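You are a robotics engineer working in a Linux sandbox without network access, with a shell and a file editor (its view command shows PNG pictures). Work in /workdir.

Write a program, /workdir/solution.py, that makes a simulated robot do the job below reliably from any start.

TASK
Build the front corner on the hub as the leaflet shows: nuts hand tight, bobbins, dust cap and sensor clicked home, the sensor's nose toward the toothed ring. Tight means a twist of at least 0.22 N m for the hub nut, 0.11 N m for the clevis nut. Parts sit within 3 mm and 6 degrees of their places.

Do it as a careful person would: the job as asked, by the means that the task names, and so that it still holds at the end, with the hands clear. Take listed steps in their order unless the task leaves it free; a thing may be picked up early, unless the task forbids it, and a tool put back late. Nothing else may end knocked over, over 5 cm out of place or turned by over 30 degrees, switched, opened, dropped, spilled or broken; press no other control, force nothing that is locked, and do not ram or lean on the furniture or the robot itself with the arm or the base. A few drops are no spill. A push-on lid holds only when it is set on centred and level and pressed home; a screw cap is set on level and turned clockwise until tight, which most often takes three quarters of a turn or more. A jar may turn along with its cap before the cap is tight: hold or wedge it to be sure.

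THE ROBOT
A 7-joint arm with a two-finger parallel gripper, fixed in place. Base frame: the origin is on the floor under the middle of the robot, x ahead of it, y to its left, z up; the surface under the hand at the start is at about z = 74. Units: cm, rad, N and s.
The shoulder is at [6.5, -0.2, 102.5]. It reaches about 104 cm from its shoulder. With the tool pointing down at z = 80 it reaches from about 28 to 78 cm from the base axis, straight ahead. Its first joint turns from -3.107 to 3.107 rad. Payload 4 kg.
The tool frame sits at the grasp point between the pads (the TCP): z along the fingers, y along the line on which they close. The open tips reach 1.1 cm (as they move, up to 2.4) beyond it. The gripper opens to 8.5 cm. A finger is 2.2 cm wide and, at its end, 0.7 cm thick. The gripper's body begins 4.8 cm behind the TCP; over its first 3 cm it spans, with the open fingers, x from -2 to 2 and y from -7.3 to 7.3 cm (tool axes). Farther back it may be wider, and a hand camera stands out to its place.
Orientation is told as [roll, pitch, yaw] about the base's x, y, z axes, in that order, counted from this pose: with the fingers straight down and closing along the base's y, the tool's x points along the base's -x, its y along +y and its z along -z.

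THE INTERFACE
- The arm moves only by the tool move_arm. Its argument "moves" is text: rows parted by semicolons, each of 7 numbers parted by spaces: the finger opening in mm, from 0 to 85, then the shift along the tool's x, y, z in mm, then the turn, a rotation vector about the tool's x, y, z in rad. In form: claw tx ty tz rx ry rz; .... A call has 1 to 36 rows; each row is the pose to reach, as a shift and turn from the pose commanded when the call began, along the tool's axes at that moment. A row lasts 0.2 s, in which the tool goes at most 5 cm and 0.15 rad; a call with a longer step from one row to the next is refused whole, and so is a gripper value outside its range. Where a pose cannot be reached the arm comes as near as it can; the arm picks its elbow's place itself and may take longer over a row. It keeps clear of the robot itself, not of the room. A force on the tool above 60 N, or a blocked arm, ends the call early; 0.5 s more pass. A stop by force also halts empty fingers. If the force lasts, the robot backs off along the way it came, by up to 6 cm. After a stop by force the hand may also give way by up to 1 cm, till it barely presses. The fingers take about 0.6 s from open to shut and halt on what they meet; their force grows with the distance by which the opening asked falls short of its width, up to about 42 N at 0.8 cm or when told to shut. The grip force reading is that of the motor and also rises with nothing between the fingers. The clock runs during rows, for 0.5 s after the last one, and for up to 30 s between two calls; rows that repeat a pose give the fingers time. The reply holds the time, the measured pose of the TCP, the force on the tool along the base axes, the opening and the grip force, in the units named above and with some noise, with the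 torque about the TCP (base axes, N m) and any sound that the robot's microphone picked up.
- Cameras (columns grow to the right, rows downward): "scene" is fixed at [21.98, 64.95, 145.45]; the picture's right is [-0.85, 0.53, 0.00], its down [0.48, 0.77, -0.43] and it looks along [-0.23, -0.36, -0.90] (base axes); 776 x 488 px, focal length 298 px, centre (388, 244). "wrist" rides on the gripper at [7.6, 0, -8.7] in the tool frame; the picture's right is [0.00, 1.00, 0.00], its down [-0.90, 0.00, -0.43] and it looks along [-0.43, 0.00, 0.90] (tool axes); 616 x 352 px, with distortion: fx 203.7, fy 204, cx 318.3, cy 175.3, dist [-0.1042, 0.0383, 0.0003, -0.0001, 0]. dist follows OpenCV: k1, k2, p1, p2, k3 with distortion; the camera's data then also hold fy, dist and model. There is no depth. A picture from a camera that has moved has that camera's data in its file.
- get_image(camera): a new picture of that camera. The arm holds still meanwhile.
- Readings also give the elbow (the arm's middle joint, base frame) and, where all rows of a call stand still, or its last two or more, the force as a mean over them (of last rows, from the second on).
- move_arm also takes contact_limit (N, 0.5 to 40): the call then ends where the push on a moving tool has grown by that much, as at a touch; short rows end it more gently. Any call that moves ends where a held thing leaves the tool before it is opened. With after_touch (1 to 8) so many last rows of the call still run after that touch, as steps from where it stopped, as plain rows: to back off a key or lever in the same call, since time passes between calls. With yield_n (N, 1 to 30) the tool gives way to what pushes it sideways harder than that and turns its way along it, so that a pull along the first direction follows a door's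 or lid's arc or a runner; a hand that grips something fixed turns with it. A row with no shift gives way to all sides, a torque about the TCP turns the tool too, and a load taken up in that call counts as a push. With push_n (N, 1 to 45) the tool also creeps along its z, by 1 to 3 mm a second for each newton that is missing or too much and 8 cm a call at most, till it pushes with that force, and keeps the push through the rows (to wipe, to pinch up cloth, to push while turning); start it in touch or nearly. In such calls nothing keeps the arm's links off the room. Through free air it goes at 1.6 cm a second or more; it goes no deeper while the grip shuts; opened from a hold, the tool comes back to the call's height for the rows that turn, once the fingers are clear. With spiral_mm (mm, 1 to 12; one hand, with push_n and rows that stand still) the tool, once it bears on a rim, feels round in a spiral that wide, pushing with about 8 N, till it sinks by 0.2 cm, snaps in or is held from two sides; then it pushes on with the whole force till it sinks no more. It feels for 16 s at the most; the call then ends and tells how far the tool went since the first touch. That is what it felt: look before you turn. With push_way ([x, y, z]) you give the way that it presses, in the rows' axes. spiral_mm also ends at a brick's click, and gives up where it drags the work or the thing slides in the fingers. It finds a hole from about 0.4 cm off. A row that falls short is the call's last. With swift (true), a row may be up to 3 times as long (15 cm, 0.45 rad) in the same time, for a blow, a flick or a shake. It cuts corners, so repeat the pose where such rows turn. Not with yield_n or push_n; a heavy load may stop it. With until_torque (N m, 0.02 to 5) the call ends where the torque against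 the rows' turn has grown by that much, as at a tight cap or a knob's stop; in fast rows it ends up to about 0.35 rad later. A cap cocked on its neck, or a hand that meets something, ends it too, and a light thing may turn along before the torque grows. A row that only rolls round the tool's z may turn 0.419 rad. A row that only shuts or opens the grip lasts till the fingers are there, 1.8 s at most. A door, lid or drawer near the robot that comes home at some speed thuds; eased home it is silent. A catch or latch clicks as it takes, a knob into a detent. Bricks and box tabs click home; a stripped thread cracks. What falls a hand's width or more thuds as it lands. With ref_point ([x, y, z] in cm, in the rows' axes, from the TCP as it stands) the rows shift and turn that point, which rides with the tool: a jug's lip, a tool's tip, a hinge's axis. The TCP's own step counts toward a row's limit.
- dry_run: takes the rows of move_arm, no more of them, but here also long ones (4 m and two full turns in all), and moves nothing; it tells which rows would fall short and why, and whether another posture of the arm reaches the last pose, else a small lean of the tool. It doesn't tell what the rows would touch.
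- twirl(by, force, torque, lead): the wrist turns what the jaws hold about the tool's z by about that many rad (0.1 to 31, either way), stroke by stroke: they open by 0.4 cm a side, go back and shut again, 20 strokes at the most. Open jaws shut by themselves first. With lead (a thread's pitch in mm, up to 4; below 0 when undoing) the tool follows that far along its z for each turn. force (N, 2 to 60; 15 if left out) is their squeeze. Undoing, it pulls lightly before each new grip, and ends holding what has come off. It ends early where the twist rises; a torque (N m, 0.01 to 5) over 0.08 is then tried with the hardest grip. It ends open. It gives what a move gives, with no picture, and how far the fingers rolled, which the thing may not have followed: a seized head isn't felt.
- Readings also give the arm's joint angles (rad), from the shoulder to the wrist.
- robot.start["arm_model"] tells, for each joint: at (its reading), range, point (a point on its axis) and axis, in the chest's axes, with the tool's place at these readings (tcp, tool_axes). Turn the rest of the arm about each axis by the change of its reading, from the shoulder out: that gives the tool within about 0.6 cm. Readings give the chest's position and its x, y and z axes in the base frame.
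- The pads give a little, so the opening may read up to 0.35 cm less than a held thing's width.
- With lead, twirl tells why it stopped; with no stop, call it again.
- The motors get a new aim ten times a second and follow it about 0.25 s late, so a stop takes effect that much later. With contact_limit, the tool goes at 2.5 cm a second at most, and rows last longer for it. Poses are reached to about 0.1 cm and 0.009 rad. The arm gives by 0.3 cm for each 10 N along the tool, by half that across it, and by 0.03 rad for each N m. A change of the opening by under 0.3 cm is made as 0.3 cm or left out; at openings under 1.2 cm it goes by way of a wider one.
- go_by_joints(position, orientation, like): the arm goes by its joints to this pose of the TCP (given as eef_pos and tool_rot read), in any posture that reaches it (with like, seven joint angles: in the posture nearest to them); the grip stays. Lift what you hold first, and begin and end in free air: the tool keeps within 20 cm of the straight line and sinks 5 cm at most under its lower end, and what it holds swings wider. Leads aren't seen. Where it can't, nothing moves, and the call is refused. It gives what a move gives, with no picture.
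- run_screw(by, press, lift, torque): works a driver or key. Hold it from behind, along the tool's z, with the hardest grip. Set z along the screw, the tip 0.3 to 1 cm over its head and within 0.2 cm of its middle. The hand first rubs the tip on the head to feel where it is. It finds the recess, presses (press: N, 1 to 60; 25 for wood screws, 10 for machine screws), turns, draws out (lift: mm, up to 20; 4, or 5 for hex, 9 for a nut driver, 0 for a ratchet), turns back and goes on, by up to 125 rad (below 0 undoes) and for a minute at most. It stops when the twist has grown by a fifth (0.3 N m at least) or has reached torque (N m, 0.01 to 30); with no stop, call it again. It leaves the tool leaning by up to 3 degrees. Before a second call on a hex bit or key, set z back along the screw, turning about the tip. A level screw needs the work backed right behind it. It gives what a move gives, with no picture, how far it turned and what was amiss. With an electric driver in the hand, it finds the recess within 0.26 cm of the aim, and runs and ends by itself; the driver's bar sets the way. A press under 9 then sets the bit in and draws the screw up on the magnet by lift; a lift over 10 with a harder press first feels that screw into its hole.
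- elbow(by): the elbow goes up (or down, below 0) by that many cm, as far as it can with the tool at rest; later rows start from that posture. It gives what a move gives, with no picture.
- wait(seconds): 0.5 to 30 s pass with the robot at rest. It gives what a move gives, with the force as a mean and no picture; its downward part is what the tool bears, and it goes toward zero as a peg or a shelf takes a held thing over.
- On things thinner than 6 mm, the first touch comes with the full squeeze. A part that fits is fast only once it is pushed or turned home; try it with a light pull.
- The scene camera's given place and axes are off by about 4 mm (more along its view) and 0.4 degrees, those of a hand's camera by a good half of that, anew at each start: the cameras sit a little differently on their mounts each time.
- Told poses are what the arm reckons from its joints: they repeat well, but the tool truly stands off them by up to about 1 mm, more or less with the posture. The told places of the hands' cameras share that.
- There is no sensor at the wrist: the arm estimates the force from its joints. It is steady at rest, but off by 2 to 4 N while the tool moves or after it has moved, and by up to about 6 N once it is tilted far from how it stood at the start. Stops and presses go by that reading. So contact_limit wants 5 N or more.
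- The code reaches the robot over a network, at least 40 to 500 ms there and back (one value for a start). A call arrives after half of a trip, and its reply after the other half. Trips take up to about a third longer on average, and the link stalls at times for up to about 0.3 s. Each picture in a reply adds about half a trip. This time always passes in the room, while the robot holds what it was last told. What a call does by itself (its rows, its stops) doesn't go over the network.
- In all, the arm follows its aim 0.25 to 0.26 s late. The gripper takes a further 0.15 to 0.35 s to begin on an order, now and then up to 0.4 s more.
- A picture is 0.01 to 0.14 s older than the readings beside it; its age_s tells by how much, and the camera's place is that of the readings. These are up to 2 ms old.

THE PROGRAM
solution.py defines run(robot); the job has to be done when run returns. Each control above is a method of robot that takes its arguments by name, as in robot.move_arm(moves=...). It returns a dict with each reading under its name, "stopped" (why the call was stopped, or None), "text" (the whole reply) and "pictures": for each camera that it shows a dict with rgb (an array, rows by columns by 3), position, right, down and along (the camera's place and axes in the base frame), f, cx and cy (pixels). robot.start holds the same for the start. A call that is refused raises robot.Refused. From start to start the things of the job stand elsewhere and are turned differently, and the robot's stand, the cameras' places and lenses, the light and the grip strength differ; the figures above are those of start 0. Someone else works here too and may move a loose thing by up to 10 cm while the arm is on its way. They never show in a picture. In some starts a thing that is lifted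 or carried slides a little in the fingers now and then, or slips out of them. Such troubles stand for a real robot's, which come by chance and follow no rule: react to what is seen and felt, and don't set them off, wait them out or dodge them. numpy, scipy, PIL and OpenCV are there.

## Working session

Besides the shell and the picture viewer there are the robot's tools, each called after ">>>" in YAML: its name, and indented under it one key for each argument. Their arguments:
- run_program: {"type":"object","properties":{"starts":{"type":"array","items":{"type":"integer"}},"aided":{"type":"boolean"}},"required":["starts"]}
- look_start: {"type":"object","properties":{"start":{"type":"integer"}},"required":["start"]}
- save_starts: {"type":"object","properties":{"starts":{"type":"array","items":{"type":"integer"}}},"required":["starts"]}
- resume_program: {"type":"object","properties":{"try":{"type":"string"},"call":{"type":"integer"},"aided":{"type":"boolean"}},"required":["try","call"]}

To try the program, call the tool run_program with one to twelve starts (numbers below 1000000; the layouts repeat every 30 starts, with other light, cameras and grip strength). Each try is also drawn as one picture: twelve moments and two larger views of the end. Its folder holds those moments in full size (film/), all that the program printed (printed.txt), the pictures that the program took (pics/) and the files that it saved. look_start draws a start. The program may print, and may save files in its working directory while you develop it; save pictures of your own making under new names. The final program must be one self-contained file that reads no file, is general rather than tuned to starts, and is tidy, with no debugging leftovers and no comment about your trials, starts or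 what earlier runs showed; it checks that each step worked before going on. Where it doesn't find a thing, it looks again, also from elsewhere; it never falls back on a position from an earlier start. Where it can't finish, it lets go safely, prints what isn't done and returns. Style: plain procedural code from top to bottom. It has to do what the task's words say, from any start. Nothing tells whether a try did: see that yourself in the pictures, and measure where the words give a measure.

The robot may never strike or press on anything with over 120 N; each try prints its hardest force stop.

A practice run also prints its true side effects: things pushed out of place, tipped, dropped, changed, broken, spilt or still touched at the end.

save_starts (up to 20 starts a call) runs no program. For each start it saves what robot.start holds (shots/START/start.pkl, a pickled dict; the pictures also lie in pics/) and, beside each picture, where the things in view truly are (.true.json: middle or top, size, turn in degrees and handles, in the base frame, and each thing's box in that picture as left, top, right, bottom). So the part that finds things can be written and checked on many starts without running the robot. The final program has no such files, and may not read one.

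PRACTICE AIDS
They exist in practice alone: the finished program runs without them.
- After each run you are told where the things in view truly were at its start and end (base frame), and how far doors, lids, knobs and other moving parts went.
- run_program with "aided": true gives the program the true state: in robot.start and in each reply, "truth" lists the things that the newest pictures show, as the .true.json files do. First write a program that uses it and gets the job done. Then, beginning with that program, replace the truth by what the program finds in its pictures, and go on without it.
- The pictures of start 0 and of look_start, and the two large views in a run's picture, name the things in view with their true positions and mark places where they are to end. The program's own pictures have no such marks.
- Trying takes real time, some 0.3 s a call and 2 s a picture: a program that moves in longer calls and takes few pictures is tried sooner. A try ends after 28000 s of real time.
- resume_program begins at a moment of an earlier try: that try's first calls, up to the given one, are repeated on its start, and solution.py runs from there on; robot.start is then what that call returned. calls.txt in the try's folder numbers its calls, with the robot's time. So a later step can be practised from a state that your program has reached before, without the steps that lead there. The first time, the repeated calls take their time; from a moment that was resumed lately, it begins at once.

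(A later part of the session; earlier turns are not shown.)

```bash
cd /workdir && cat src/50_hub.py src/60_find.py src/65_search.py
```

```text
# ---------------------------------------------------------------- finding the hub, calibrating the camera

def ground_grid(centre, half, cell):
    x, y = np.meshgrid(*[np.arange(-half, half + cell / 2, cell)] * 2)
    return np.stack([x, y, 0 * x], axis=-1) + centre


def from_above(view, grid):
    """The picture laid onto a level grid of points, and where it covers that grid."""
    pixels = project(view, grid)
    return sample(view['image'], pixels), sample(view['clear'], pixels, cv2.INTER_NEAREST) > 0


def spot_hub(view, bench):
    """The rough pose of the hub, from its blue plate and the golden carrier off that plate's middle."""
    grid = ground_grid(SHOULDER * (1, 1, 0) + (bench + 8) * UP, 900, 2)
    image, seen = from_above(view, grid)
    red, green, blue = np.moveaxis(image, 2, 0)
    mask = cv2.morphologyEx(((blue > 1.3 * red + 5) & (green > red) & seen).astype(np.uint8), cv2.MORPH_OPEN,
                            np.ones((3, 3), np.uint8))
    mask = cv2.morphologyEx(mask, cv2.MORPH_CLOSE, np.ones((5, 5), np.uint8))
    for loop in sorted(cv2.findContours(mask, cv2.RETR_EXTERNAL, cv2.CHAIN_APPROX_SIMPLE)[0],
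                       key=cv2.contourArea, reverse=True):
        middle, (length, width), angle = cv2.minAreaRect(loop)
        if length < width:
            length, width, angle = width, length, angle + 90
        if 95 < length < 135 and 70 < width < 100:
            plate = flat(*(grid[0, 0, :2] + 2 * np.array(middle)), bench, np.radians(angle))
            ends = [plate @ flat(yaw=turn) @ flat(-14) for turn in (0, PI)]
            rim = [50 * heading(a) + 45 * UP for a in np.arange(0, 2 * PI, 0.1)]
            return max(ends, key=lambda T: np.mean(from_above(view, apply(T, rim)[None])[0] @ (1, 0, -1) > 0))
    return None


def overhead(place, yaw, height, tilt=0.0):
    """The tool pose that has the camera this high straight over a place."""
    T = hand_at(place, yaw, tilt)
    return shifted(T, place + height * UP - (T @ CAMERA_ON_TOOL)[:3, 3])


def find_hub(job):
    """Brings the camera over the hub. Returns the hub's rough pose and that view."""
    bench = 740.0
    hints = [spot_hub(as_view(job, picture), bench) for picture in job['robot'].start['pictures'].values()]
    places = [T[:3, 3] for T in hints if T is not None]
    places += [SHOULDER * (1, 1, 0) + 520 * heading(a) + bench * UP for a in (0.8, 0, -0.8, -1.6, 1.6)]
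    for place in places:
        out = bearing_of(place)
        take_posture(job, overhead(place - 40 * heading(out), out, 400, 0.35))
        view = look(job)
        hub = spot_hub(view, bench)
        if hub is not None:
            hub, agreement = fit(HUB, hub, [view], (10, 10, 10, 0, 0, 0.1), search=6)
            if agreement > 0.6:
                return hub, view
    raise Setback('the hub was not found')


def circle_hub(job):
    """Finds the hub and looks at it from several sides."""
    job['hub'], view = find_hub(job)
    views = [view]
    place, out = job['hub'][:3, 3], bearing_of(job['hub'][:3, 3])
    for turn, aside, height, tilt in ((-1.7, 15, 265, 0), (1.7, 15, 265, 0), (0, -70, 290, 0.55), (0, 25, 265, 0)):
        move(job, overhead(place + aside * heading(out + turn), out + turn, height, tilt))
        views.append(look(job))
    return views


def calibrate(job, views):
    """From views of the hub: its pose, how the camera sits on its mount and what the joints misread."""
    hub = job['hub']
    stiffness = 1 / np.array([20, 20, 20, 1e-5, 1e-5, 0.1, 3, 3, 8, 0.006, 0.006, 0.006] + [0.002] * 7) ** 2
    arm_slack = np.diag(np.array([0.12, 0.12, 0.12, 0.0004, 0.0004, 0.0003]) ** 2)
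    for search in (10, 10, 6, 6, 4, 4, 2.5, 2.5, 1.5, 1.5, 1.5):
        H, agreement = np.diag(stiffness), []
        g = -stiffness * np.r_[np.zeros(6), twist_between(pose(), job['mount']), job['joint errors']]
        for view in views:
            camera = mounted(job, view)['camera']
            chosen = showing(HUB, hub, view)
            if len(chosen) < 200:
                continue
            A, b, agree = edge_equations(HUB, hub, view, chosen, search, camera[:3, 3])
            shares = np.c_[lever(hub, camera), -np.kron(np.eye(2), camera[:3, :3]),
                           -lever(view['tool'], camera) @ view['effects']]
            eased = shares.T @ np.linalg.inv(np.eye(6) + A.T @ A @ arm_slack) @ A.T
            H, g = H + eased @ A @ shares, g + eased @ b
            agreement.append(agree.mean())
        change = np.linalg.solve(H, g)
        hub, job['mount'] = nudged(hub, change[:6]), job['mount'] @ pose(change[6:9], change[9:12])
        job['joint errors'] = job['joint errors'] + change[12:]
    dbg('hub', hub[:3, 3], np.degrees(yaw_of(hub)).round(2), 'mount', twist_between(pose(), job['mount']) * [1, 1, 1, 1e3, 1e3, 1e3], job['joint errors'] * 1e3, np.array(agreement))  # DEV
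    if np.mean(agreement) < 0.7:
        raise Setback('the hub could not be measured')
    job['hub'], job['bench'] = hub, hub[2, 3]
    for view in views:
        mounted(job, view)
    note(job, job['reply'])
    CALLS[0] -= 1  # DEV



# ---------------------------------------------------------------- finding the parts

def tints(view):
    """Lightness, redness and blueness of each pixel, against the wood in that picture."""
    if 'tints' not in view:
        red, green, blue = np.moveaxis(np.log(view['image'] + 10), 2, 0)
        values = np.stack([green, red - green, blue - green], axis=-1)
        wood = (view['clear'] > 0) & (abs(red - green - 0.27) < 0.17) & (abs(green - blue - 0.33) < 0.17)
        view['tints'] = values - (np.median(values[wood], axis=0) if wood.any() else np.float32((5, 0.2, -0.3)))
    return view['tints']


def coloured(view, colour, points):
    """How much the picture shows this colour at a grid of points, from 0 to 1."""
    pixels = project(view, points)
    margin = np.min(COLOURS[colour](*np.moveaxis(sample(tints(view), pixels), 2, 0)), axis=0)
    return np.clip(0.5 + margin / 0.15, 0, 1) * sample(view['clear'], pixels, cv2.INTER_NEAREST)


def stencil(shape, reach, cell, yaw):
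    """A filter that answers to a patch of this shape with nothing like it right around."""
    half = cell * np.ceil((reach + 8) / cell)
    x, y, _ = np.moveaxis(apply(flat(yaw=-yaw), ground_grid(0, half, cell)), 2, 0)
    distance = shape(x, y)
    face, band = distance < 0, (distance > 1.5) & (distance < 6 + cell)
    return (face / face.sum() - band / band.sum()).astype(np.float32)


def covered(things, points, margin):
    """Which points lie over or under one of these bodies."""
    hit = np.zeros(points.shape[:-1], bool)
    for model, T in things:
        near = norm(points[..., :2] - T[:2, 3]) < 1.42 * model['reach'] + margin
        local = apply(inv(T), points[near])
        hit[near] |= np.any([inside(model, layer, local, margin) for layer in range(len(model['layers']))], axis=0)
    return hit


def solid(things, points):
    """Which points lie within one of these bodies."""
    hit = np.zeros(len(points), bool)
    for model, T in things:
        local = apply(inv(T), points)
        for layer, (_, bottom, top, _) in enumerate(model['layers']):
            hit |= inside(model, layer, local) & (bottom < local[:, 2]) & (local[:, 2] < top)
    return hit


def spot(kind, view, centre, half, taken, bare):
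    """Likely poses of a part whose underside lies level with the centre of a square, each with a score.

    bare: the share of wood that has to show around the part for the full score.
    """
    model, (count, repeats, _, colours) = MODELS[kind], KINDS[kind]
    reach = model['reach']
    cell = np.clip(reach / 45, 1.0, 5.0)
    grid = ground_grid(centre, half + reach, cell)
    maps = [coloured(view, colour, grid + layer[2] * UP) for colour, layer in zip(colours[:2], model['layers'])]
    yaws = np.arange(0, 2 * PI / repeats, min(2.5 * cell / reach, 1.6 / repeats)) if repeats else [0.0]
    scores = np.array([sum(weight * cv2.filter2D(image, -1, stencil(layer[0], reach, cell, yaw), borderType=0)
                           for weight, image, layer in zip((1, 0.4), maps, model['layers'])) for yaw in yaws])
    halo = np.maximum(stencil(ring(reach + 8, reach), reach, cell, 0), 0)
    best = scores.max(axis=0) * np.minimum(cv2.filter2D(coloured(view, 'wood', grid), -1, halo) / bare, 1)
    sight = grid - view['camera'][:3, 3]
    best[covered(taken, grid, 6) | covered(taken, grid - sight / sight[..., 2:] * model['layers'][0][2], 6)] = 0
    found = []
    while len(found) < count + 2 and best.max() > 0.2:
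        at = np.unravel_index(best.argmax(), best.shape)
        found.append((best[at], flat(*grid[at], yaws[scores[:, at[0], at[1]].argmax()])))
        best[norm(grid - grid[at]) < 1.2 * reach] = 0
    return found


def sightings(kind, view, centre, half, taken, bare=0.8):
    """Parts of this kind in a view, fitted to their edges; the surest comes first."""
    found = []
    for score, T in spot(kind, view, centre, half, taken, bare):
        T, agreement = fit(MODELS[kind], T, [view], (5, 5, 0.5, 0, 0, 0.2), search=4)
        found.append((score * agreement, T))
    return sorted(found, key=lambda sighting: -sighting[0])


def spot_leaflet(job, views):
    """Where the leaflet stands: the wide stretch behind the hub at which the wood gives way to paper."""
    grid = ground_grid(apply(job['hub'], (80, 280, 0)), 420, 4)
    paper = np.max([coloured(view, 'grey', grid) for view in views], axis=0)
    wood = np.max([coloured(view, 'wood', grid) for view in views], axis=0)
    best = 0.4, None
    for yaw in yaw_of(job['hub']) + np.arange(-0.7, 0.71, 0.025):
        x, y, _ = np.moveaxis(apply(flat(yaw=-yaw), ground_grid(0, 240, 4)), 2, 0)
        sheet, before = box(-210, 210, 0, 16)(x, y) < 0, box(-230, 230, -16, 16)(x, y) < 0
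        before &= ~sheet
        score = cv2.filter2D(paper - wood, -1, sheet / sheet.sum() - before / before.sum(), borderType=0) / 2
        if score.max() > best[0]:
            best = score.max(), flat(*grid[np.unravel_index(score.argmax(), score.shape)], yaw)
    return [] if best[1] is None else [(LEAFLET, best[1])]


def rest_under(kind, T, view):
    """The rest that a part is laid out on. The disc's rails show through its hole."""
    turns = [T @ flat(yaw=k * PI / 3) for k in range(3 if kind == 'brake disc' else 1)]
    return RESTS[kind], max(turns, key=lambda turned: len(turns) > 1 and fit(
        RESTS[kind], turned, [view], (1, 1, 0, 0, 0, 0.02), 2.5, [(MODELS[kind], T)])[1])


def take_stock(job, views, wanted, least):
    """Lists the wanted parts in job['loose'] and their rests in job['rests'], as these views show them."""
    for kind in [kind for kind in KINDS if kind in wanted]:
        taken, level = job['fixtures'] + loose_bodies(job), (job['bench'] + KINDS[kind][2]) * UP
        found = [(score, T, view) for view in views
                 for score, T in sightings(kind, view, view['camera'][:3, 3] * (1, 1, 0) + level, 200, taken)]
        dbg('NOTE stock' * (least > 0.3), kind, wanted.count(kind), [(round(s, 2), *apply(inv(job['hub']), T[:3, 3])[:2].astype(int).tolist()) for s, T, _ in sorted(found, key=lambda x: -x[0]) if s > least - 0.1][:8])  # DEV
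        count = wanted.count(kind)
        for score, T, view in sorted(found, key=lambda seen: -seen[0]):
            if count and score > least and all(norm((T - part['pose'])[:2, 3]) > 15 for part in job['loose']):
                job['loose'].append(dict(kind=kind, pose=T, listed=True))
                job['rests'] += [rest_under(kind, T, view)] if kind in RESTS else []
                count -= 1


def still_there(job, part, views):
    """False if these views show that a listed part has left its place."""
    model, T = MODELS[part['kind']], part['pose']
    near = [view for view in views if norm((view['camera'] - T)[:2, 3]) < (view['camera'] - T)[2, 3]
            and len(showing(model, T, view, job['fixtures'])) > len(model['points']) / 3]
    return not near or fit(model, T, near, (2, 2, 1, 0, 0, 0.05), 2.5, job['fixtures'])[1] > 0.45


def update_stock(job, views):
    """Follows the listed parts that have been moved."""
    moved = [part for part in job['loose'] if not still_there(job, part, views)]
    job['loose'] = [part for part in job['loose'] if all(part is not other for other in moved)]
    take_stock(job, views, [part['kind'] for part in moved], 0.6)


def survey(job):
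    """Pictures of the whole bench around the hub, each time from somewhat different places."""
    views, shift = [], (0, 70, -70)[job['surveys'] % 3]
    job['surveys'] += 1
    near = [(along, -110, 290, 0.15) for along in (-280, 50, 380)]
    far = [(along, 80, 330, 0.45) for along in (380, 50, -280)]
    for along, outward, height, tilt in near + far:
        place = apply(job['hub'], (along + shift, outward, 0))
        (move if views else travel)(job, overhead(place, yaw_of(job['hub']) + PI / 2, height, tilt))
        views.append(look(job))
    return views


# ---------------------------------------------------------------- finding a part that has fallen or been moved

def middle_of(kind, T):
    return apply(T, MODELS[kind]['height'] / 2 * UP)


def foot_of(kind, T):
    return apply(T, MODELS[kind]['hull'])[:, 2].min()


def telling_layer(kind):
    return int(kind in ('sensor', 'clevis nut'))


def turned_over(T, bottom, top):
    return T @ pose((bottom + top) * UP, (PI, 0, 0))


def look_around(job, place, size):
    """Pictures of a place from three sides."""
    job['claw'], views = 85, []
    out, height, tilt = bearing_of(place), 150 + 1.2 * size, np.clip((size - 20) / 200, 0, 0.45)
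    for back, aside in ((0.2, 0.65), (0.5, 0), (0.2, -0.65)):
        T = overhead(apply(flat(*place, out), (76 - back * height, aside * height, 0)), out, height, tilt)
        travel(job, shifted(T, rise_over(obstacles(job), apply(T, hand_points(85))) * UP))
        views.append(look(job))
    return views


def accounted_for(things, colour, points, eye):
    """Which lines of sight, from the eye to these points, meet a body that has this colour."""
    alike = [MODELS[kind] for kind in KINDS if colour in KINDS[kind][3]]
    return hidden(points, eye, [thing for thing in things if any(thing[0] is model for model in alike)])


def patches(job, kind, view, things):
    """The places at which a view shows a patch of the part's colour and size, apart from these things."""
    colour, size = KINDS[kind][3][telling_layer(kind)], 6 if kind == 'sensor' else MODELS[kind]['reach']
    eye = view['camera'][:3, 3]
    grid = ground_grid(eye * (1, 1, 0) + job['bench'] * UP, 1.4 * (eye[2] - job['bench']), 2)
    mask = coloured(view, colour, grid) > 0.5
    known = np.zeros(mask.shape, np.uint8)
    known[mask] = accounted_for(things, colour, grid[mask], eye)
    mask = cv2.medianBlur((mask > cv2.dilate(known, np.ones((5, 5), np.uint8))).astype(np.uint8), 3)
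    for loop in cv2.findContours(mask, cv2.RETR_EXTERNAL, cv2.CHAIN_APPROX_SIMPLE)[0]:
        middle, radius = cv2.minEnclosingCircle(loop)
        if 0.4 * size < 2 * radius < 3 * size:
            foot = grid[0, 0] + 2 * np.r_[middle, 0]
            sight = eye + (foot - eye) * np.arange(60, eye[2] - foot[2] - 6, 2)[:, None] / (eye[2] - foot[2])
            place = sight[np.argmax(np.r_[solid(things, sight - 7 * UP)[:-1], True])]
            halo = np.array([[foot + (2 * radius + 12) * heading(a) for a in np.arange(0, 2 * PI, 0.2)]])
            leaflet = [thing for thing in things if thing[0] is LEAFLET]
            on_bench = (coloured(view, 'wood', halo)[0] > 0.5) | hidden(halo[0], eye, things)
            if (2 * radius * norm(place - eye) / norm(foot - eye) < 1.5 * size
                    and np.mean(on_bench & ~hidden(halo[0], eye, leaflet)) > 0.55):
                yield place, cv2.contourArea(cv2.convexHull(loop)) / (PI * radius ** 2)


def likely_places(job, kind, views, lost_at):
    """Where the part may lie. Full patches that several views show near where it was lost come first."""
    things, apart, places = obstacles(job), MODELS[kind]['reach'] + 12, []
    found = [patch for view in views for patch in patches(job, kind, view, things)]
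    for view in views:
        below = view['camera'][:3, 3] * (1, 1, 0) + (job['bench'] + KINDS[kind][2]) * UP
        found += [(middle_of(kind, T), 1) for score, T in sightings(kind, view, below, 200, things) if score > 0.5]

    def merit(patch):
        support = sum(fullness for place, fullness in found if norm(place - patch[0]) < apart)
        return min(support, 2) + patch[1] - norm((patch[0] - lost_at)[:2]) / 150

    for place, _ in sorted(found, key=merit, reverse=True):
        if all(norm(place - other) > apart for other in places):
            places.append(place)
    return places


def colour_match(model, T, evidence):
    """How much of a body's outline in the pictures has its colours, less how much has not; and the sum."""
    balance = area = 0.0
    for points, ways, shades in evidence:
        starts, ways = apply(inv(T), points), ways @ T[:3, :3]
        hits = np.array([pierces(model, starts, ways, -300, 300, [layer]) for layer in range(len(shades))])
        shown = np.where(hits, shades, -1).max(axis=0)[hits.any(axis=0)]
        balance, area = balance + shown.sum(), area + np.abs(shown).sum()
    return balance, area


def climb(model, T, evidence, steps, freedoms):
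    """Shifts and turns a body about its middle, in ever finer steps, for as long as it matches better."""
    middle, best = flat(z=model['height'] / 2), colour_match(model, T, evidence)[0]
    units = np.diag([1, 1, 1] + [1.5 / model['reach']] * 3)[:freedoms]
    for step in steps:
        before = -np.inf
        while best > before:
            before = best
            for twist in step * np.r_[units, -units]:
                moved = nudged(T @ middle, twist) @ inv(middle)
                best, T = max((best, T), (colour_match(model, moved, evidence)[0], moved), key=lambda trial: trial[0])
    return best, T


def match_outline(kind, views, place, things):
    """The pose, any way up, in which a part best fills the patches of its colours near a place, and how well."""
    model, (_, repeats, _, colours) = MODELS[kind], KINDS[kind]
    cell, middle = max(1.0, model['reach'] / 24), flat(z=model['height'] / 2)
    grid = ground_grid(place, 1.3 * model['reach'] + 20, cell)
    points, evidence = grid.reshape(-1, 3), []
    for view in views:
        eye = view['camera'][:3, 3]
        ways = (eye - points) / norm(eye - points)[:, None]
        free = from_above(view, grid)[1].ravel() & ~hidden(points + 8 * ways, eye, things)
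        evidence.append((points, ways, [(2 * coloured(view, colour, grid).ravel() - 1) * free
                                        * ~accounted_for(things, colour, points - 30 * ways, eye) for colour in colours]))
    turns = [flat(yaw=yaw) for yaw in np.arange(0, 2 * PI / (repeats or 24), PI / 6)]
    if kind in ROUND:
        turns += [turn @ pose(turn=(0, PI, 0)) for turn in turns]
        turns += [flat(yaw=yaw) @ pose(turn=(0, 1.4, 0)) @ flat(yaw=spin) for yaw in np.arange(0, 2 * PI, PI / 6)
                  for spin in ((-PI / 2, 0, PI / 2) if repeats == 1 else (0,))]
    guesses = [pose(place) @ turn @ inv(middle) for turn in turns]
    for steps, freedoms, kept in (((5, 2), 3, 8), ((3, 1.5), 6, 2), ((0.8, 0.4), 6, 1)):
        trials = [climb(model, T, evidence, cell * np.array(steps), freedoms) for T in guesses]
        guesses = [T for _, T in sorted(trials, key=lambda trial: -trial[0])[:kept]]
    balance, area = colour_match(model, guesses[0], evidence)
    return guesses[0], balance / max(area, 150)


def wrong_way_round(views, T):
    """Whether the dust cap shows its dark inside where its top should be."""
    votes = 0.0
    for view in views:
        eye = apply(inv(T), view['camera'][:3, 3]) - 6 * UP
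        circles = [[r * heading(a) + 12 * (eye[2] > 0) * UP for a in np.arange(0, 2 * PI, 0.2)] for r in (9, 14.2)]
        inner, rim = sample(tints(view), project(view, apply(T, circles)))[..., 0].mean(axis=1)
        votes += (rim - inner - 0.12) * eye[2] / norm(eye)
        dbg('      hollow', round(rim - inner, 2), round(eye[2] / norm(eye), 2))  # DEV
    return votes > 0


def stem_up(views, T):
    """Whether the dark mouth of a bobbin's bore lies a stem's length above its head, which is where T has it."""
    mouths = apply(T, [[1.2 * heading(a) + z * UP for a in range(6)] for z in (18, 27)])
    low, high = np.mean([sample(tints(view), project(view, mouths))[..., 0] for view in views], axis=(0, 2))
    red = np.mean([sample(view['image'], project(view, mouths))[..., 0] for view in views], axis=(0, 2)); dbg('      stem', round(low - high, 2), red)  # DEV
    return high < low


def examine(job, kind, views, place):
    """The pose of the part that these views show near a place, or None."""
    model, things, repeats = MODELS[kind], obstacles(job), KINDS[kind][1]
    T, match = match_outline(kind, views, place, things)
    face = model['layers'][telling_layer(kind)][1:3]
    from_below = (inv(T) @ views[1]['camera'])[2, 3] < 0  # most outlines do not tell the two faces apart
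    if from_below and kind != 'sensor' and (kind != 'bobbin' or T[2, 2] < -0.9):
        T = turned_over(T, *face)
    if standing(T):
        spins = np.linspace(0, 2 * PI / repeats, 12 if kind == 'brake disc' else 3, False) if repeats > 2 else (0,)
        guesses = [start @ flat(yaw=spin) for start in (T, flat(*T[:3, 3], yaw_of(T))) for spin in spins]
        T, agreement = max((fit(model, guess, views, (4, 4, 4, 0.1, 0.1, 0.1), 4, things) for guess in guesses),
                           key=lambda result: result[1])
        dbg('      edges', round(agreement, 2))  # DEV
        match = (match + 3 * agreement - 1.6) / 2
        if lean_of(T) < 1.8 / model['reach']:
            T = flat(*(apply(T, model['height'] * UP) - model['height'] * UP), yaw_of(T))
        if kind == 'bobbin' and stem_up(views, T):
            T = turned_over(T, *face)
    else:
        seen, agreement = fit(model, T, views, (1.5, 1.5, 1.5, 0.15, 0.15, 0.15), 2.5, things)
        dbg('      edges', round(agreement, 2), (inv(job['hub']) @ T)[:3, 2])  # DEV
        T = seen if agreement > 0.8 else T
        if abs(T[2, 2]) < (0.3 if kind == 'sensor' else 0.2):
            middle = flat(z=model['height'] / 2)
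            T = nudged(T @ middle, np.r_[0, 0, 0, T[2, 2] * np.cross(UP, T[:3, 2])]) @ inv(middle)
    if kind == 'dust cap' and wrong_way_round(views, T):
        T = turned_over(T, *face)
    over = foot_of(kind, T) - job['bench']
    dbg('NOTE examine', kind, round(match, 2), 'at', apply(inv(job['hub']), middle_of(kind, T)).round(), (inv(job['hub']) @ T)[:3, 2], 'over', round(over, 1))  # DEV
    for view in views: view['fits'].append((kind, T))  # DEV
    return shifted(T, -over * (over < 2.5) * UP) if match > 0.45 and over > -7 else None


def in_colour(kind, T, views, things):
    """How much of a part's telling face has its colour in these views."""
    model, layer, shares = MODELS[kind], telling_layer(kind), [0.0]
    for view in views:
        chosen = showing(model, T, view, things)
        chosen = chosen[model['points'][chosen, 2] == model['layers'][layer][2]]
        if len(chosen):
            faces = apply(T, [(model['points'] - inward * model['normals'])[chosen] for inward in (1.2, 2.5)])
            shares += list(coloured(view, KINDS[kind][3][layer], faces).max(axis=0))
    return np.mean(shares)


def over_seat(job, kind, seat, views, heights):
    """The pose of a part that these views show at about one of these heights over its seat, or None."""
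    lean = 0.02 if len(views) == 1 else 0.08
    fits = [fit(MODELS[kind], seat @ flat(z=z, yaw=yaw), views, (0.7, 0.7, 3, lean, lean, 0.15), 4, job['fixtures'])
            for z in heights for yaw in ((0, 0.35, -0.35) if kind in (*THREADS, 'sensor') else (0,))]
    seen, agreement = max(fits, key=lambda result: result[1])
    colour = in_colour(kind, seen, views, job['fixtures'])
    dbg('RES', kind, round(agreement, 2), apply(inv(seat), seen[:3, 3]), 'lean', round(lean_of(seen), 3), 'yaw', round(wrap(yaw_of(inv(seat) @ seen), 2 * PI / (KINDS[kind][1] or 1)), 3), 'colour', round(colour, 2))  # DEV
    for view in views: view['fits'].append((kind, seen))  # DEV
    return seen if agreement > 0.6 and (colour > 0.55 or KINDS[kind][3] == ('black',)) else None


def lookouts(job, lost_at):
    """Ever wider looks: around where a part was lost, over the whole bench, and under the hub's overhangs."""
    yield look_around(job, lost_at, 70)
    yield survey(job)
    for along, outward in ((-130, 0), (0, -110), (130, 0), (0, 110)):
        yield look_around(job, apply(job['hub'], (along, outward, 0)), 15)


def search(job, step):
    """The pose of a part that has just been lost or missed, or None."""
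    kind, seat = step['kind'], job[step['base']] @ step['seat']
    size, lost_at, tried = MODELS[kind]['reach'], job['tool'][:3, 3] * (1, 1, 0) + job['bench'] * UP, []
    if norm((lost_at - seat[:3, 3])[:2]) < 30 + size:
        T = over_seat(job, kind, seat, look_around(job, seat[:3, 3], size), range(0, step['entry'] + 2, 4))
        if T is not None:
            return T
    for views in lookouts(job, lost_at):
        update_stock(job, views)
        places = [at for at in likely_places(job, kind, views, lost_at) if all(norm(at - old) > size for old in tried)]
        for place in places[:len(views) // 2 + 1]:
            tried.append(place)
            T = examine(job, kind, look_around(job, place, size), place)
            if T is not None:
                return T
    return None
```

```bash
cd /workdir && cat src/70_pick.py
```

```text
# ---------------------------------------------------------------- taking a part

# The width between the pads, the height of the fingertips over the part's underside, and the
# directions, in the part's frame, in which the camera's side of the hand may point.
ANY_WAY, ON_FLATS, LENGTHWISE = range(0, 360, 15), range(30, 360, 60), (0, 180)
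GRIPS = {
    'brake disc': (34.5, -4, ON_FLATS),
    'upright': (71.3, 17, [way + aside for way in LENGTHWISE for aside in (0, -15, 15, -30, 30)]),
    'bobbin': (19, 11.5, ANY_WAY),
    'shim': (66, -3, LENGTHWISE),
    'spacer': (38.7, 2, ANY_WAY),
    'hub nut': (41, 2, ON_FLATS),
    'dust cap': (32, 2, ANY_WAY),
    'clevis': (66, 2, LENGTHWISE),
    'seal ring': (50, 2.5, ANY_WAY),
    'toothed ring': (56, 2, ANY_WAY),
    'bearing': (55, 2, ANY_WAY),
    'sensor': (15.8, 16, LENGTHWISE),
    'clevis nut': (13.8, 2, ON_FLATS),
}
DISC_BAND = 72.75
SEAL_SQUEEZED = 43.0
SHALLOW = 1.0  # where the tips cannot pass a thin part's underside, they go this low and then bear on its support
IMPOSSIBLE = 100.0


def room(things, points, under):
    """How far these points stay from the bodies, up to 12 mm. Points so far under an overhang are clear of it."""
    least = 12.0
    for model, T in things:
        if norm(points[:, :2] - T[:2, 3]).min() < 1.5 * model['reach'] + 12:
            x, y, z = apply(inv(T), points).T
            for shape, bottom, top, _ in model['layers']:
                least = np.min(shape(x, y)[(bottom - under < z) & (z < top + 0.5)], initial=least)
    return least


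def awkwardness(tool, opening, things, slanting=False):
    """The cost of a pose of the hand that comes straight down, or slanting along its fingers."""
    points = np.vstack([hand_points(opening) - back * UP for back in range(0, 60 if slanting else 1, 6)])
    cramped = 12 - room(things, apply(tool, points), 3 if slanting else np.inf)
    return (wrist_turn(tool) ** 2 / 3 + 6 * lean_of(tool) + cramped ** 2 / 12
            + IMPOSSIBLE * (not reachable(tool) or cramped > 14.5))


def seatings(job, step, held):
    """The tool poses that would put a part, held like this, on its seat."""
    repeats = KINDS[step['kind']][1] or 24
    return [job[step['base']] @ step['seat'] @ flat(yaw=2 * PI * k / repeats) @ inv(held) for k in range(repeats)]


def plan_seating(job, step, held):
    """The least awkward tool pose that seats a held part, and how awkward it is."""
    best, opening = (np.inf, None), GRIPS[step['kind']][0] + 4
    rim = MODELS[step['kind']]['points'][::8] * (1.3, 1.3, 1)
    for tool in sorted(seatings(job, step, held), key=lambda tool: abs(wrist_turn(tool))):
        if wrist_turn(tool) ** 2 / 3 < best[0]:
            cost = awkwardness(shifted(tool, (step['short'] + 5) * UP), opening, job['fixtures'])
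            hover = shifted(tool, (step['entry'] + 3) * UP)
            cost += 10 * hidden(apply(hover @ held, rim), (hover @ CAMERA_ON_TOOL)[:3, 3], job['fixtures'][:1]).mean()
            cost += IMPOSSIBLE * (stretch(hover) > ARM_SPAN - 25 * (lean_of(hover) > 0.1))
            best = min(best, (cost, tool), key=lambda plan: plan[0])
    return best


def grips_on(kind, T, tips, most_tilt):
    """The tool poses that grip a standing part: upright where the arm reaches, else tilted about the closing line."""
    width, _, ways = GRIPS[kind]
    for yaw in np.radians(ways):
        for aside in (-DISC_BAND, DISC_BAND) if kind == 'brake disc' else (0,):
            for tilt in np.arange(0, most_tilt, 0.03):
                corner = tips + 11 * np.sin(tilt) * np.sign(tips)
                tool = T @ flat(yaw=yaw) @ hand_at((5 * np.tan(tilt), aside, corner), 0, tilt) @ flat(z=-tip_reach(width))
                if reachable(tool) and (kind == 'brake disc' or stretch(tool) < ARM_SPAN - 9):
                    yield tool
                    break


def failures_at(job, tool):
    """How often a grip like this one has been tried in this step."""
    return sum(norm(twist_between(tool, tried) * (1, 1, 1, 30, 30, 30)) < 9 for tried in job['grips tried'])


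def plan_grip(job, part, step):
    """The tool pose and the opening for taking a part so that it can also be seated, or None."""
    kind, things, plans = part['kind'], obstacles(job), []
    width, deep, _ = GRIPS[kind]
    heavy = kind == 'brake disc'  # it levers itself out of tilted fingers
    for tips in {deep, max(deep, SHALLOW)}:
        if standing(part['pose']) and part['pose'][2, 3] + tips > job['bench'] - 1:
            for tool in grips_on(kind, part['pose'], tips, 0.2 if heavy else 0.8):
                cost = (norm((tool - job['tool'])[:2, 3]) / 100 + abs(wrap(yaw_of(tool) - yaw_of(job['tool']))) / 2
                        + 20 * (tips > deep) + 400 * heavy * lean_of(inv(tool) @ part['pose'])
                        + 12 * failures_at(job, tool))
                for play in (16, 8):
                    opening = min(width + play, 85)
                    plans.append((awkwardness(tool, opening, things) + cost + 16 / play, tool, opening))
    best = np.inf, None
    for cost, tool, opening in sorted(plans, key=lambda plan: plan[0]):
        if cost < min(best[0], IMPOSSIBLE * (1 + heavy)):
            cost += min(plan_seating(job, step, inv(tool) @ part['pose'])[0], IMPOSSIBLE / 2)
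            best = min(best, (cost, (tool, opening)), key=lambda plan: plan[0])
    dbg('    plan', kind, round(best[0], 1), 'lean', best[1] and round(lean_of(best[1][0]), 2))  # DEV
    return best[1]


def look_closely(job, part):
    """Measures a listed part anew from the present pose."""
    view = look(job)
    found = sightings(part['kind'], view, part['pose'][:3, 3], 110, job['fixtures'] + loose_bodies(job), 0.3)
    dbg('    close', part['kind'], [(round(s, 2), twist_between(part['pose'], T).round(2)) for s, T in found[:2]])  # DEV
    if not found or found[0][0] < 0.45:
        raise Setback(f"the {part['kind']} is not where it was seen")
    part['pose'] = min((T for score, T in found if score > 0.6 * found[0][0]), key=lambda T: norm((T - part['pose'])[:2, 3]))
    view['fits'].append((part['kind'], part['pose']))  # DEV


def close_on(job, part, tool, width, excess):
    """Shuts the fingers on a part. job['held'] is then its pose in the tool's frame."""
    job['grips tried'].append(tool)
    dbg('    miss', twist_between(tool, job['tool']) * [1, 1, 1, 1e3, 1e3, 1e3])  # DEV
    if (inv(tool) @ job['tool'])[2, 3] < -3:
        raise Setback(f"the fingers met something on their way to the {part['kind']}")
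    set_claw(job, SEAL_SQUEEZED if part['kind'] == 'seal ring' and width > SEAL_SQUEEZED else 0)
    if not (job['claw'] or width) - 5 < job['opening'] < width + excess:
        raise Setback(f"the fingers did not close well on the {part['kind']}")
    job['held'], job['taken'] = inv(tool) @ part['pose'], part
    job['held'][[0, 2], 3] = (inv(job['tool']) @ part['pose'])[[0, 2], 3]


def take(job, part, step):
    """Grips a part the way it is to be fitted. Tells whether there is such a grip."""
    (width, deep, _), plan = GRIPS[part['kind']], plan_grip(job, part, step)
    for _ in range(4):
        if plan:
            tool, job['claw'] = plan
            travel(job, shifted(tool, 55 * UP))
            if part['listed']:
                look_closely(job, part)
                plan = plan_grip(job, part, step)
        if not plan:
            return False
        if norm((plan[0] - tool)[:3, 3]) < 10 and abs(wrap(yaw_of(plan[0]) - yaw_of(tool))) < 0.6:
            break
    (tool, job['claw']), axis = plan, part['pose'][:3, 2]
    move(job, shifted(tool, 50 * UP), shifted(tool, 35 * axis))
    move(job, shifted(tool, 22 * axis), step=10)
    shallow = deep < 0 < apply(inv(part['pose']) @ tool, tip_reach(width) * UP)[2]
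    lower(job, (job['tool'] - tool)[:3, 3] @ axis + 3 * shallow, 8, -axis)
    close_on(job, part, tool, width, 3)
    return True


def held_pose(job, kind, view):
    """How the part lies in the fingers now, or None; it may have slid or turned between the pads."""
    model, held = MODELS[kind], job['held']
    if job['claw'] == SEAL_SQUEEZED:
        shape, *rest = model['layers'][0]
        model = body(30, (lambda x, y: shape(x / 1.02, y * GRIPS[kind][0] / job['opening']), *rest))
        held = held @ flat(yaw=np.arctan2(-held[1, 0], held[1, 1]))
    own = [dict(view, camera=inv(view['tool']) @ view['camera'])]
    loosely, closely = (4, 0.5, 2, 0.02, 0.15, 0.2), (2, 0.4, 0.3, 0.005, 0.008, 0.1)
    seen, agreement = fit(model, held, own, loosely)
    if agreement < 0.85:
        slides = [pose((x, 0, 15), (0, turn, 0)) @ flat(z=-15) for x in (-12, -6, 0, 6, 12) for turn in (-0.3, 0, 0.3)]
        spins = () if kind in ROUND else (-0.2, 0.2)
        guesses = [slide @ held for slide in slides] + [held @ flat(yaw=spin) for spin in spins]
        seen, agreement = max((fit(model, guess, own, loosely) for guess in guesses), key=lambda result: result[1])
    change = twist_between(held, seen)
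    dbg('    held', kind, round(agreement, 2), change * [1, 1, 1, 1e3, 1e3, 1e3], seen[:3, 3])  # DEV
    view['fits'].append((kind, view['tool'] @ seen)); view['held'] = held  # DEV
    if agreement < 0.6 or job['opening'] < 4:
        return None
    unslid, support = fit(model, nudged(held, change * (0, 0, 0, 0, 0, 1)), own, closely, 2.5)
    dbg('      closely', round(support, 2), twist_between(held, unslid) * [1, 1, 1, 1e3, 1e3, 1e3])  # DEV
    return unslid if support > agreement - 0.08 and norm((unslid - held)[:3, 3]) < 1.2 else seen


def let_go(job, kind):
    """Opens the fingers a little and draws them up past the part."""
    set_claw(job, max(GRIPS[kind][0], job['opening'] - 1) + (4.5 if kind == 'brake disc' else 8))
    away = (job['aim'] - job['aim'] @ job['held'])[:3, 3] * (1, 1, 0) * 0.03 * (kind == 'brake disc')
    job['held'] = None
    move(job, shifted(job['aim'], away + 5 * UP), shifted(job['aim'], away + 28 * UP), step=10)


# ---------------------------------------------------------------- setting a part to rights

def holds_on(kind, T):
    """Where a part can be held however it lies: the place, the yaw of the hand and the width between the pads."""
    height, (across, tips, ways) = MODELS[kind]['height'], GRIPS[kind]
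    waist, head = apply(T, ((tips + height) / 2 + 1.5) * UP), np.arctan2(T[1, 2], T[0, 2])
    if kind not in ROUND:
        level = [side * axis for axis in T[:3, :3].T for side in (-1, 1) if abs(axis[2]) < 0.5]
        for frame in [flat(*middle_of(kind, T), np.arctan2(-x, y)) @ flat(by) for x, y, _ in level for by in (0, -18, 18)]:
            x, y, _ = apply(inv(frame) @ T, MODELS[kind]['hull']).T
            y = y[abs(x) < max(11, abs(x).min() + 1)]
            yield apply(frame, (0, (y.min() + y.max()) / 2, 0)), yaw_of(frame), np.ptp(y)
    elif lean_of(T) < 0.55:
        yield from [(waist, yaw_of(T) + yaw, across) for yaw in np.radians(ways[::1 + len(ways) // 24])]
    else:
        yield from [(waist, head + turn, across) for turn in (0, PI)]
        yield from [(middle_of(kind, T), head + turn, height) for turn in (-PI / 2, PI / 2)]


def any_grips(kind, T):
    """Tool poses at several tilts for each of those holds, with the width between the pads."""
    for middle, yaw, width in holds_on(kind, T):
        for tilt in (-0.45, 0, 0.3, 0.6, 0.9, 1.15):
            ends = hand_at(middle, yaw, tilt) @ flat(z=6)
            spare = ends[2, 3] - 11 * abs(np.sin(tilt)) - foot_of(kind, T)
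            for gap in (0.7, 3):
                yield shifted(ends, max(gap - spare, 0) * UP) @ flat(z=-tip_reach(width)), width


def righting(kind, held):
    """The tilt of the hand that best stands up a part held like this, and the quarter turns then still to go."""
    if abs(held[1, 2]) > 0.7:
        return 0.0, 1
    slant = np.arctan2(held[0, 2], -held[2, 2])
    turns = next(turns for turns in (0, -1, 1, 2) if -0.6 < wrap(slant + turns * PI / 2) < 1.35)
    return np.clip(wrap(slant + turns * PI / 2), -0.5, 1.25), abs(turns)


def retrieve(job, part):
    """Takes a part that has fallen over or lies in a tight spot."""
    kind, things, plans = part['kind'], obstacles(job), []
    either_way_up = kind not in (*CLICKING, 'upright') and not standing(part['pose'])
    for T in [part['pose']] + either_way_up * [turned_over(part['pose'], 0, MODELS[kind]['height'])]:
        for tool, width in any_grips(kind, T):
            depth = middle_of(kind, T)[2] - apply(tool, tip_reach(width) * UP)[2]
            cost = 12 * (righting(kind, inv(tool) @ T)[1] + failures_at(job, tool) + 2 * (abs(wrist_turn(tool)) > 2)) - depth
            plans += [(awkwardness(tool, width + play, things, True) + cost + 16 / play, tool, width, play)
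                      for play in (16, 8) if reachable(tool) and reachable(tool @ flat(z=-60)) and width + play <= 85]
    if not plans or kind == 'brake disc':
        raise Setback(f'the {kind} is out of reach')
    _, tool, width, play = min(plans, key=lambda plan: plan[0])
    dbg('NOTE retrieve', round(_, 1), 'tilt', round(np.arcsin(tool[2, 0]), 2), 'wrist', round(wrist_turn(tool), 2), 'width', width)  # DEV
    job['claw'] = width + play
    travel(job, tool @ flat(z=-60))
    move(job, tool @ flat(z=-25), step=12)
    lower(job, 25, 8, tool[:3, 2])
    close_on(job, part, tool, width, 8)
    move(job, shifted(tool, 3 * UP), shifted(tool @ flat(z=-60), 3 * UP), step=15)


def free_place(job, kind):
    """The tool pose that has the held part on the bare bench, well within reach and as upright as can be."""
    things, held = obstacles(job), job['held']
    tilt, turns = righting(kind, held)
    sideways = 1.4 * (held[2, 2] > -0.7 and abs(held[1, 2]) < 0.7)  # the hand tilts most freely across the arm
    height = -min(foot_of(kind, hand_at((0, 0, 0), 0, tilt) @ held),
                  apply(hand_at((0, 0, 0), 0, tilt), hand_points(job['opening']))[:, 2].min())
    places = [apply(job['hub'], (along, outward, height)) for along in range(-400, 560, 25)
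              for outward in range(-170, 121, 25)]
    tools = [hand_at(at, bearing_of(at) + turn, tilt) for at in places for turn in np.arange(-1.75, 1.8, 0.35)]
    tools.sort(key=lambda T: abs(norm(T[:2, 3] - SHOULDER[:2]) - 490) / 50 + 3 * (abs(wrist_turn(T)) - sideways) ** 2
               - turns * min(norm((T - job['hub'])[:2, 3]), 300) / 30)
    for margin in (35, 20, 8):
        for tool in tools:
            rim = apply(tool @ held, MODELS[kind]['hull'])
            if (apply(inv(job['hub']), rim)[:, 1].min() > -205 and reachable(tool) and not covered(things, rim, margin).any()
                    and room(things, apply(tool, hand_points(min(job['opening'] + 20, 85))), np.inf) > margin / 4):
                return tool
    return job['taken']['pose'] @ inv(held)


def lay_down(job, kind):
    """Puts the held part down, to be taken anew: the disc where it came from, any other on the bench."""
    back = kind == 'brake disc'
    tool = job['taken']['pose'] @ inv(job['held']) if back else free_place(job, kind)
    travel(job, shifted(tool, 45 * UP))
    held = held_pose(job, kind, look(job)) if standing(tool @ job['held']) else None
    if held is not None:
        tool, job['held'] = tool @ job['held'] @ inv(held), held
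    place = tool @ job['held']
    dbg('NOTE lay', 'tilt', round(np.arcsin(tool[2, 0]), 2), 'wrist', round(wrist_turn(tool), 2), apply(inv(job['hub']), place[:3, 3]).round(), place[2, 2].round(2))  # DEV
    move(job, shifted(tool, 16 * UP), step=10)
    lower(job, 17.5)
    let_go(job, kind)
    if held is not None and lean_of(place) < 0.15:
        place = flat(*place[:2, 3], place[2, 3] if back else job['bench'], yaw_of(place))
        job['loose'].insert(0, dict(kind=kind, pose=place, listed=True))
```

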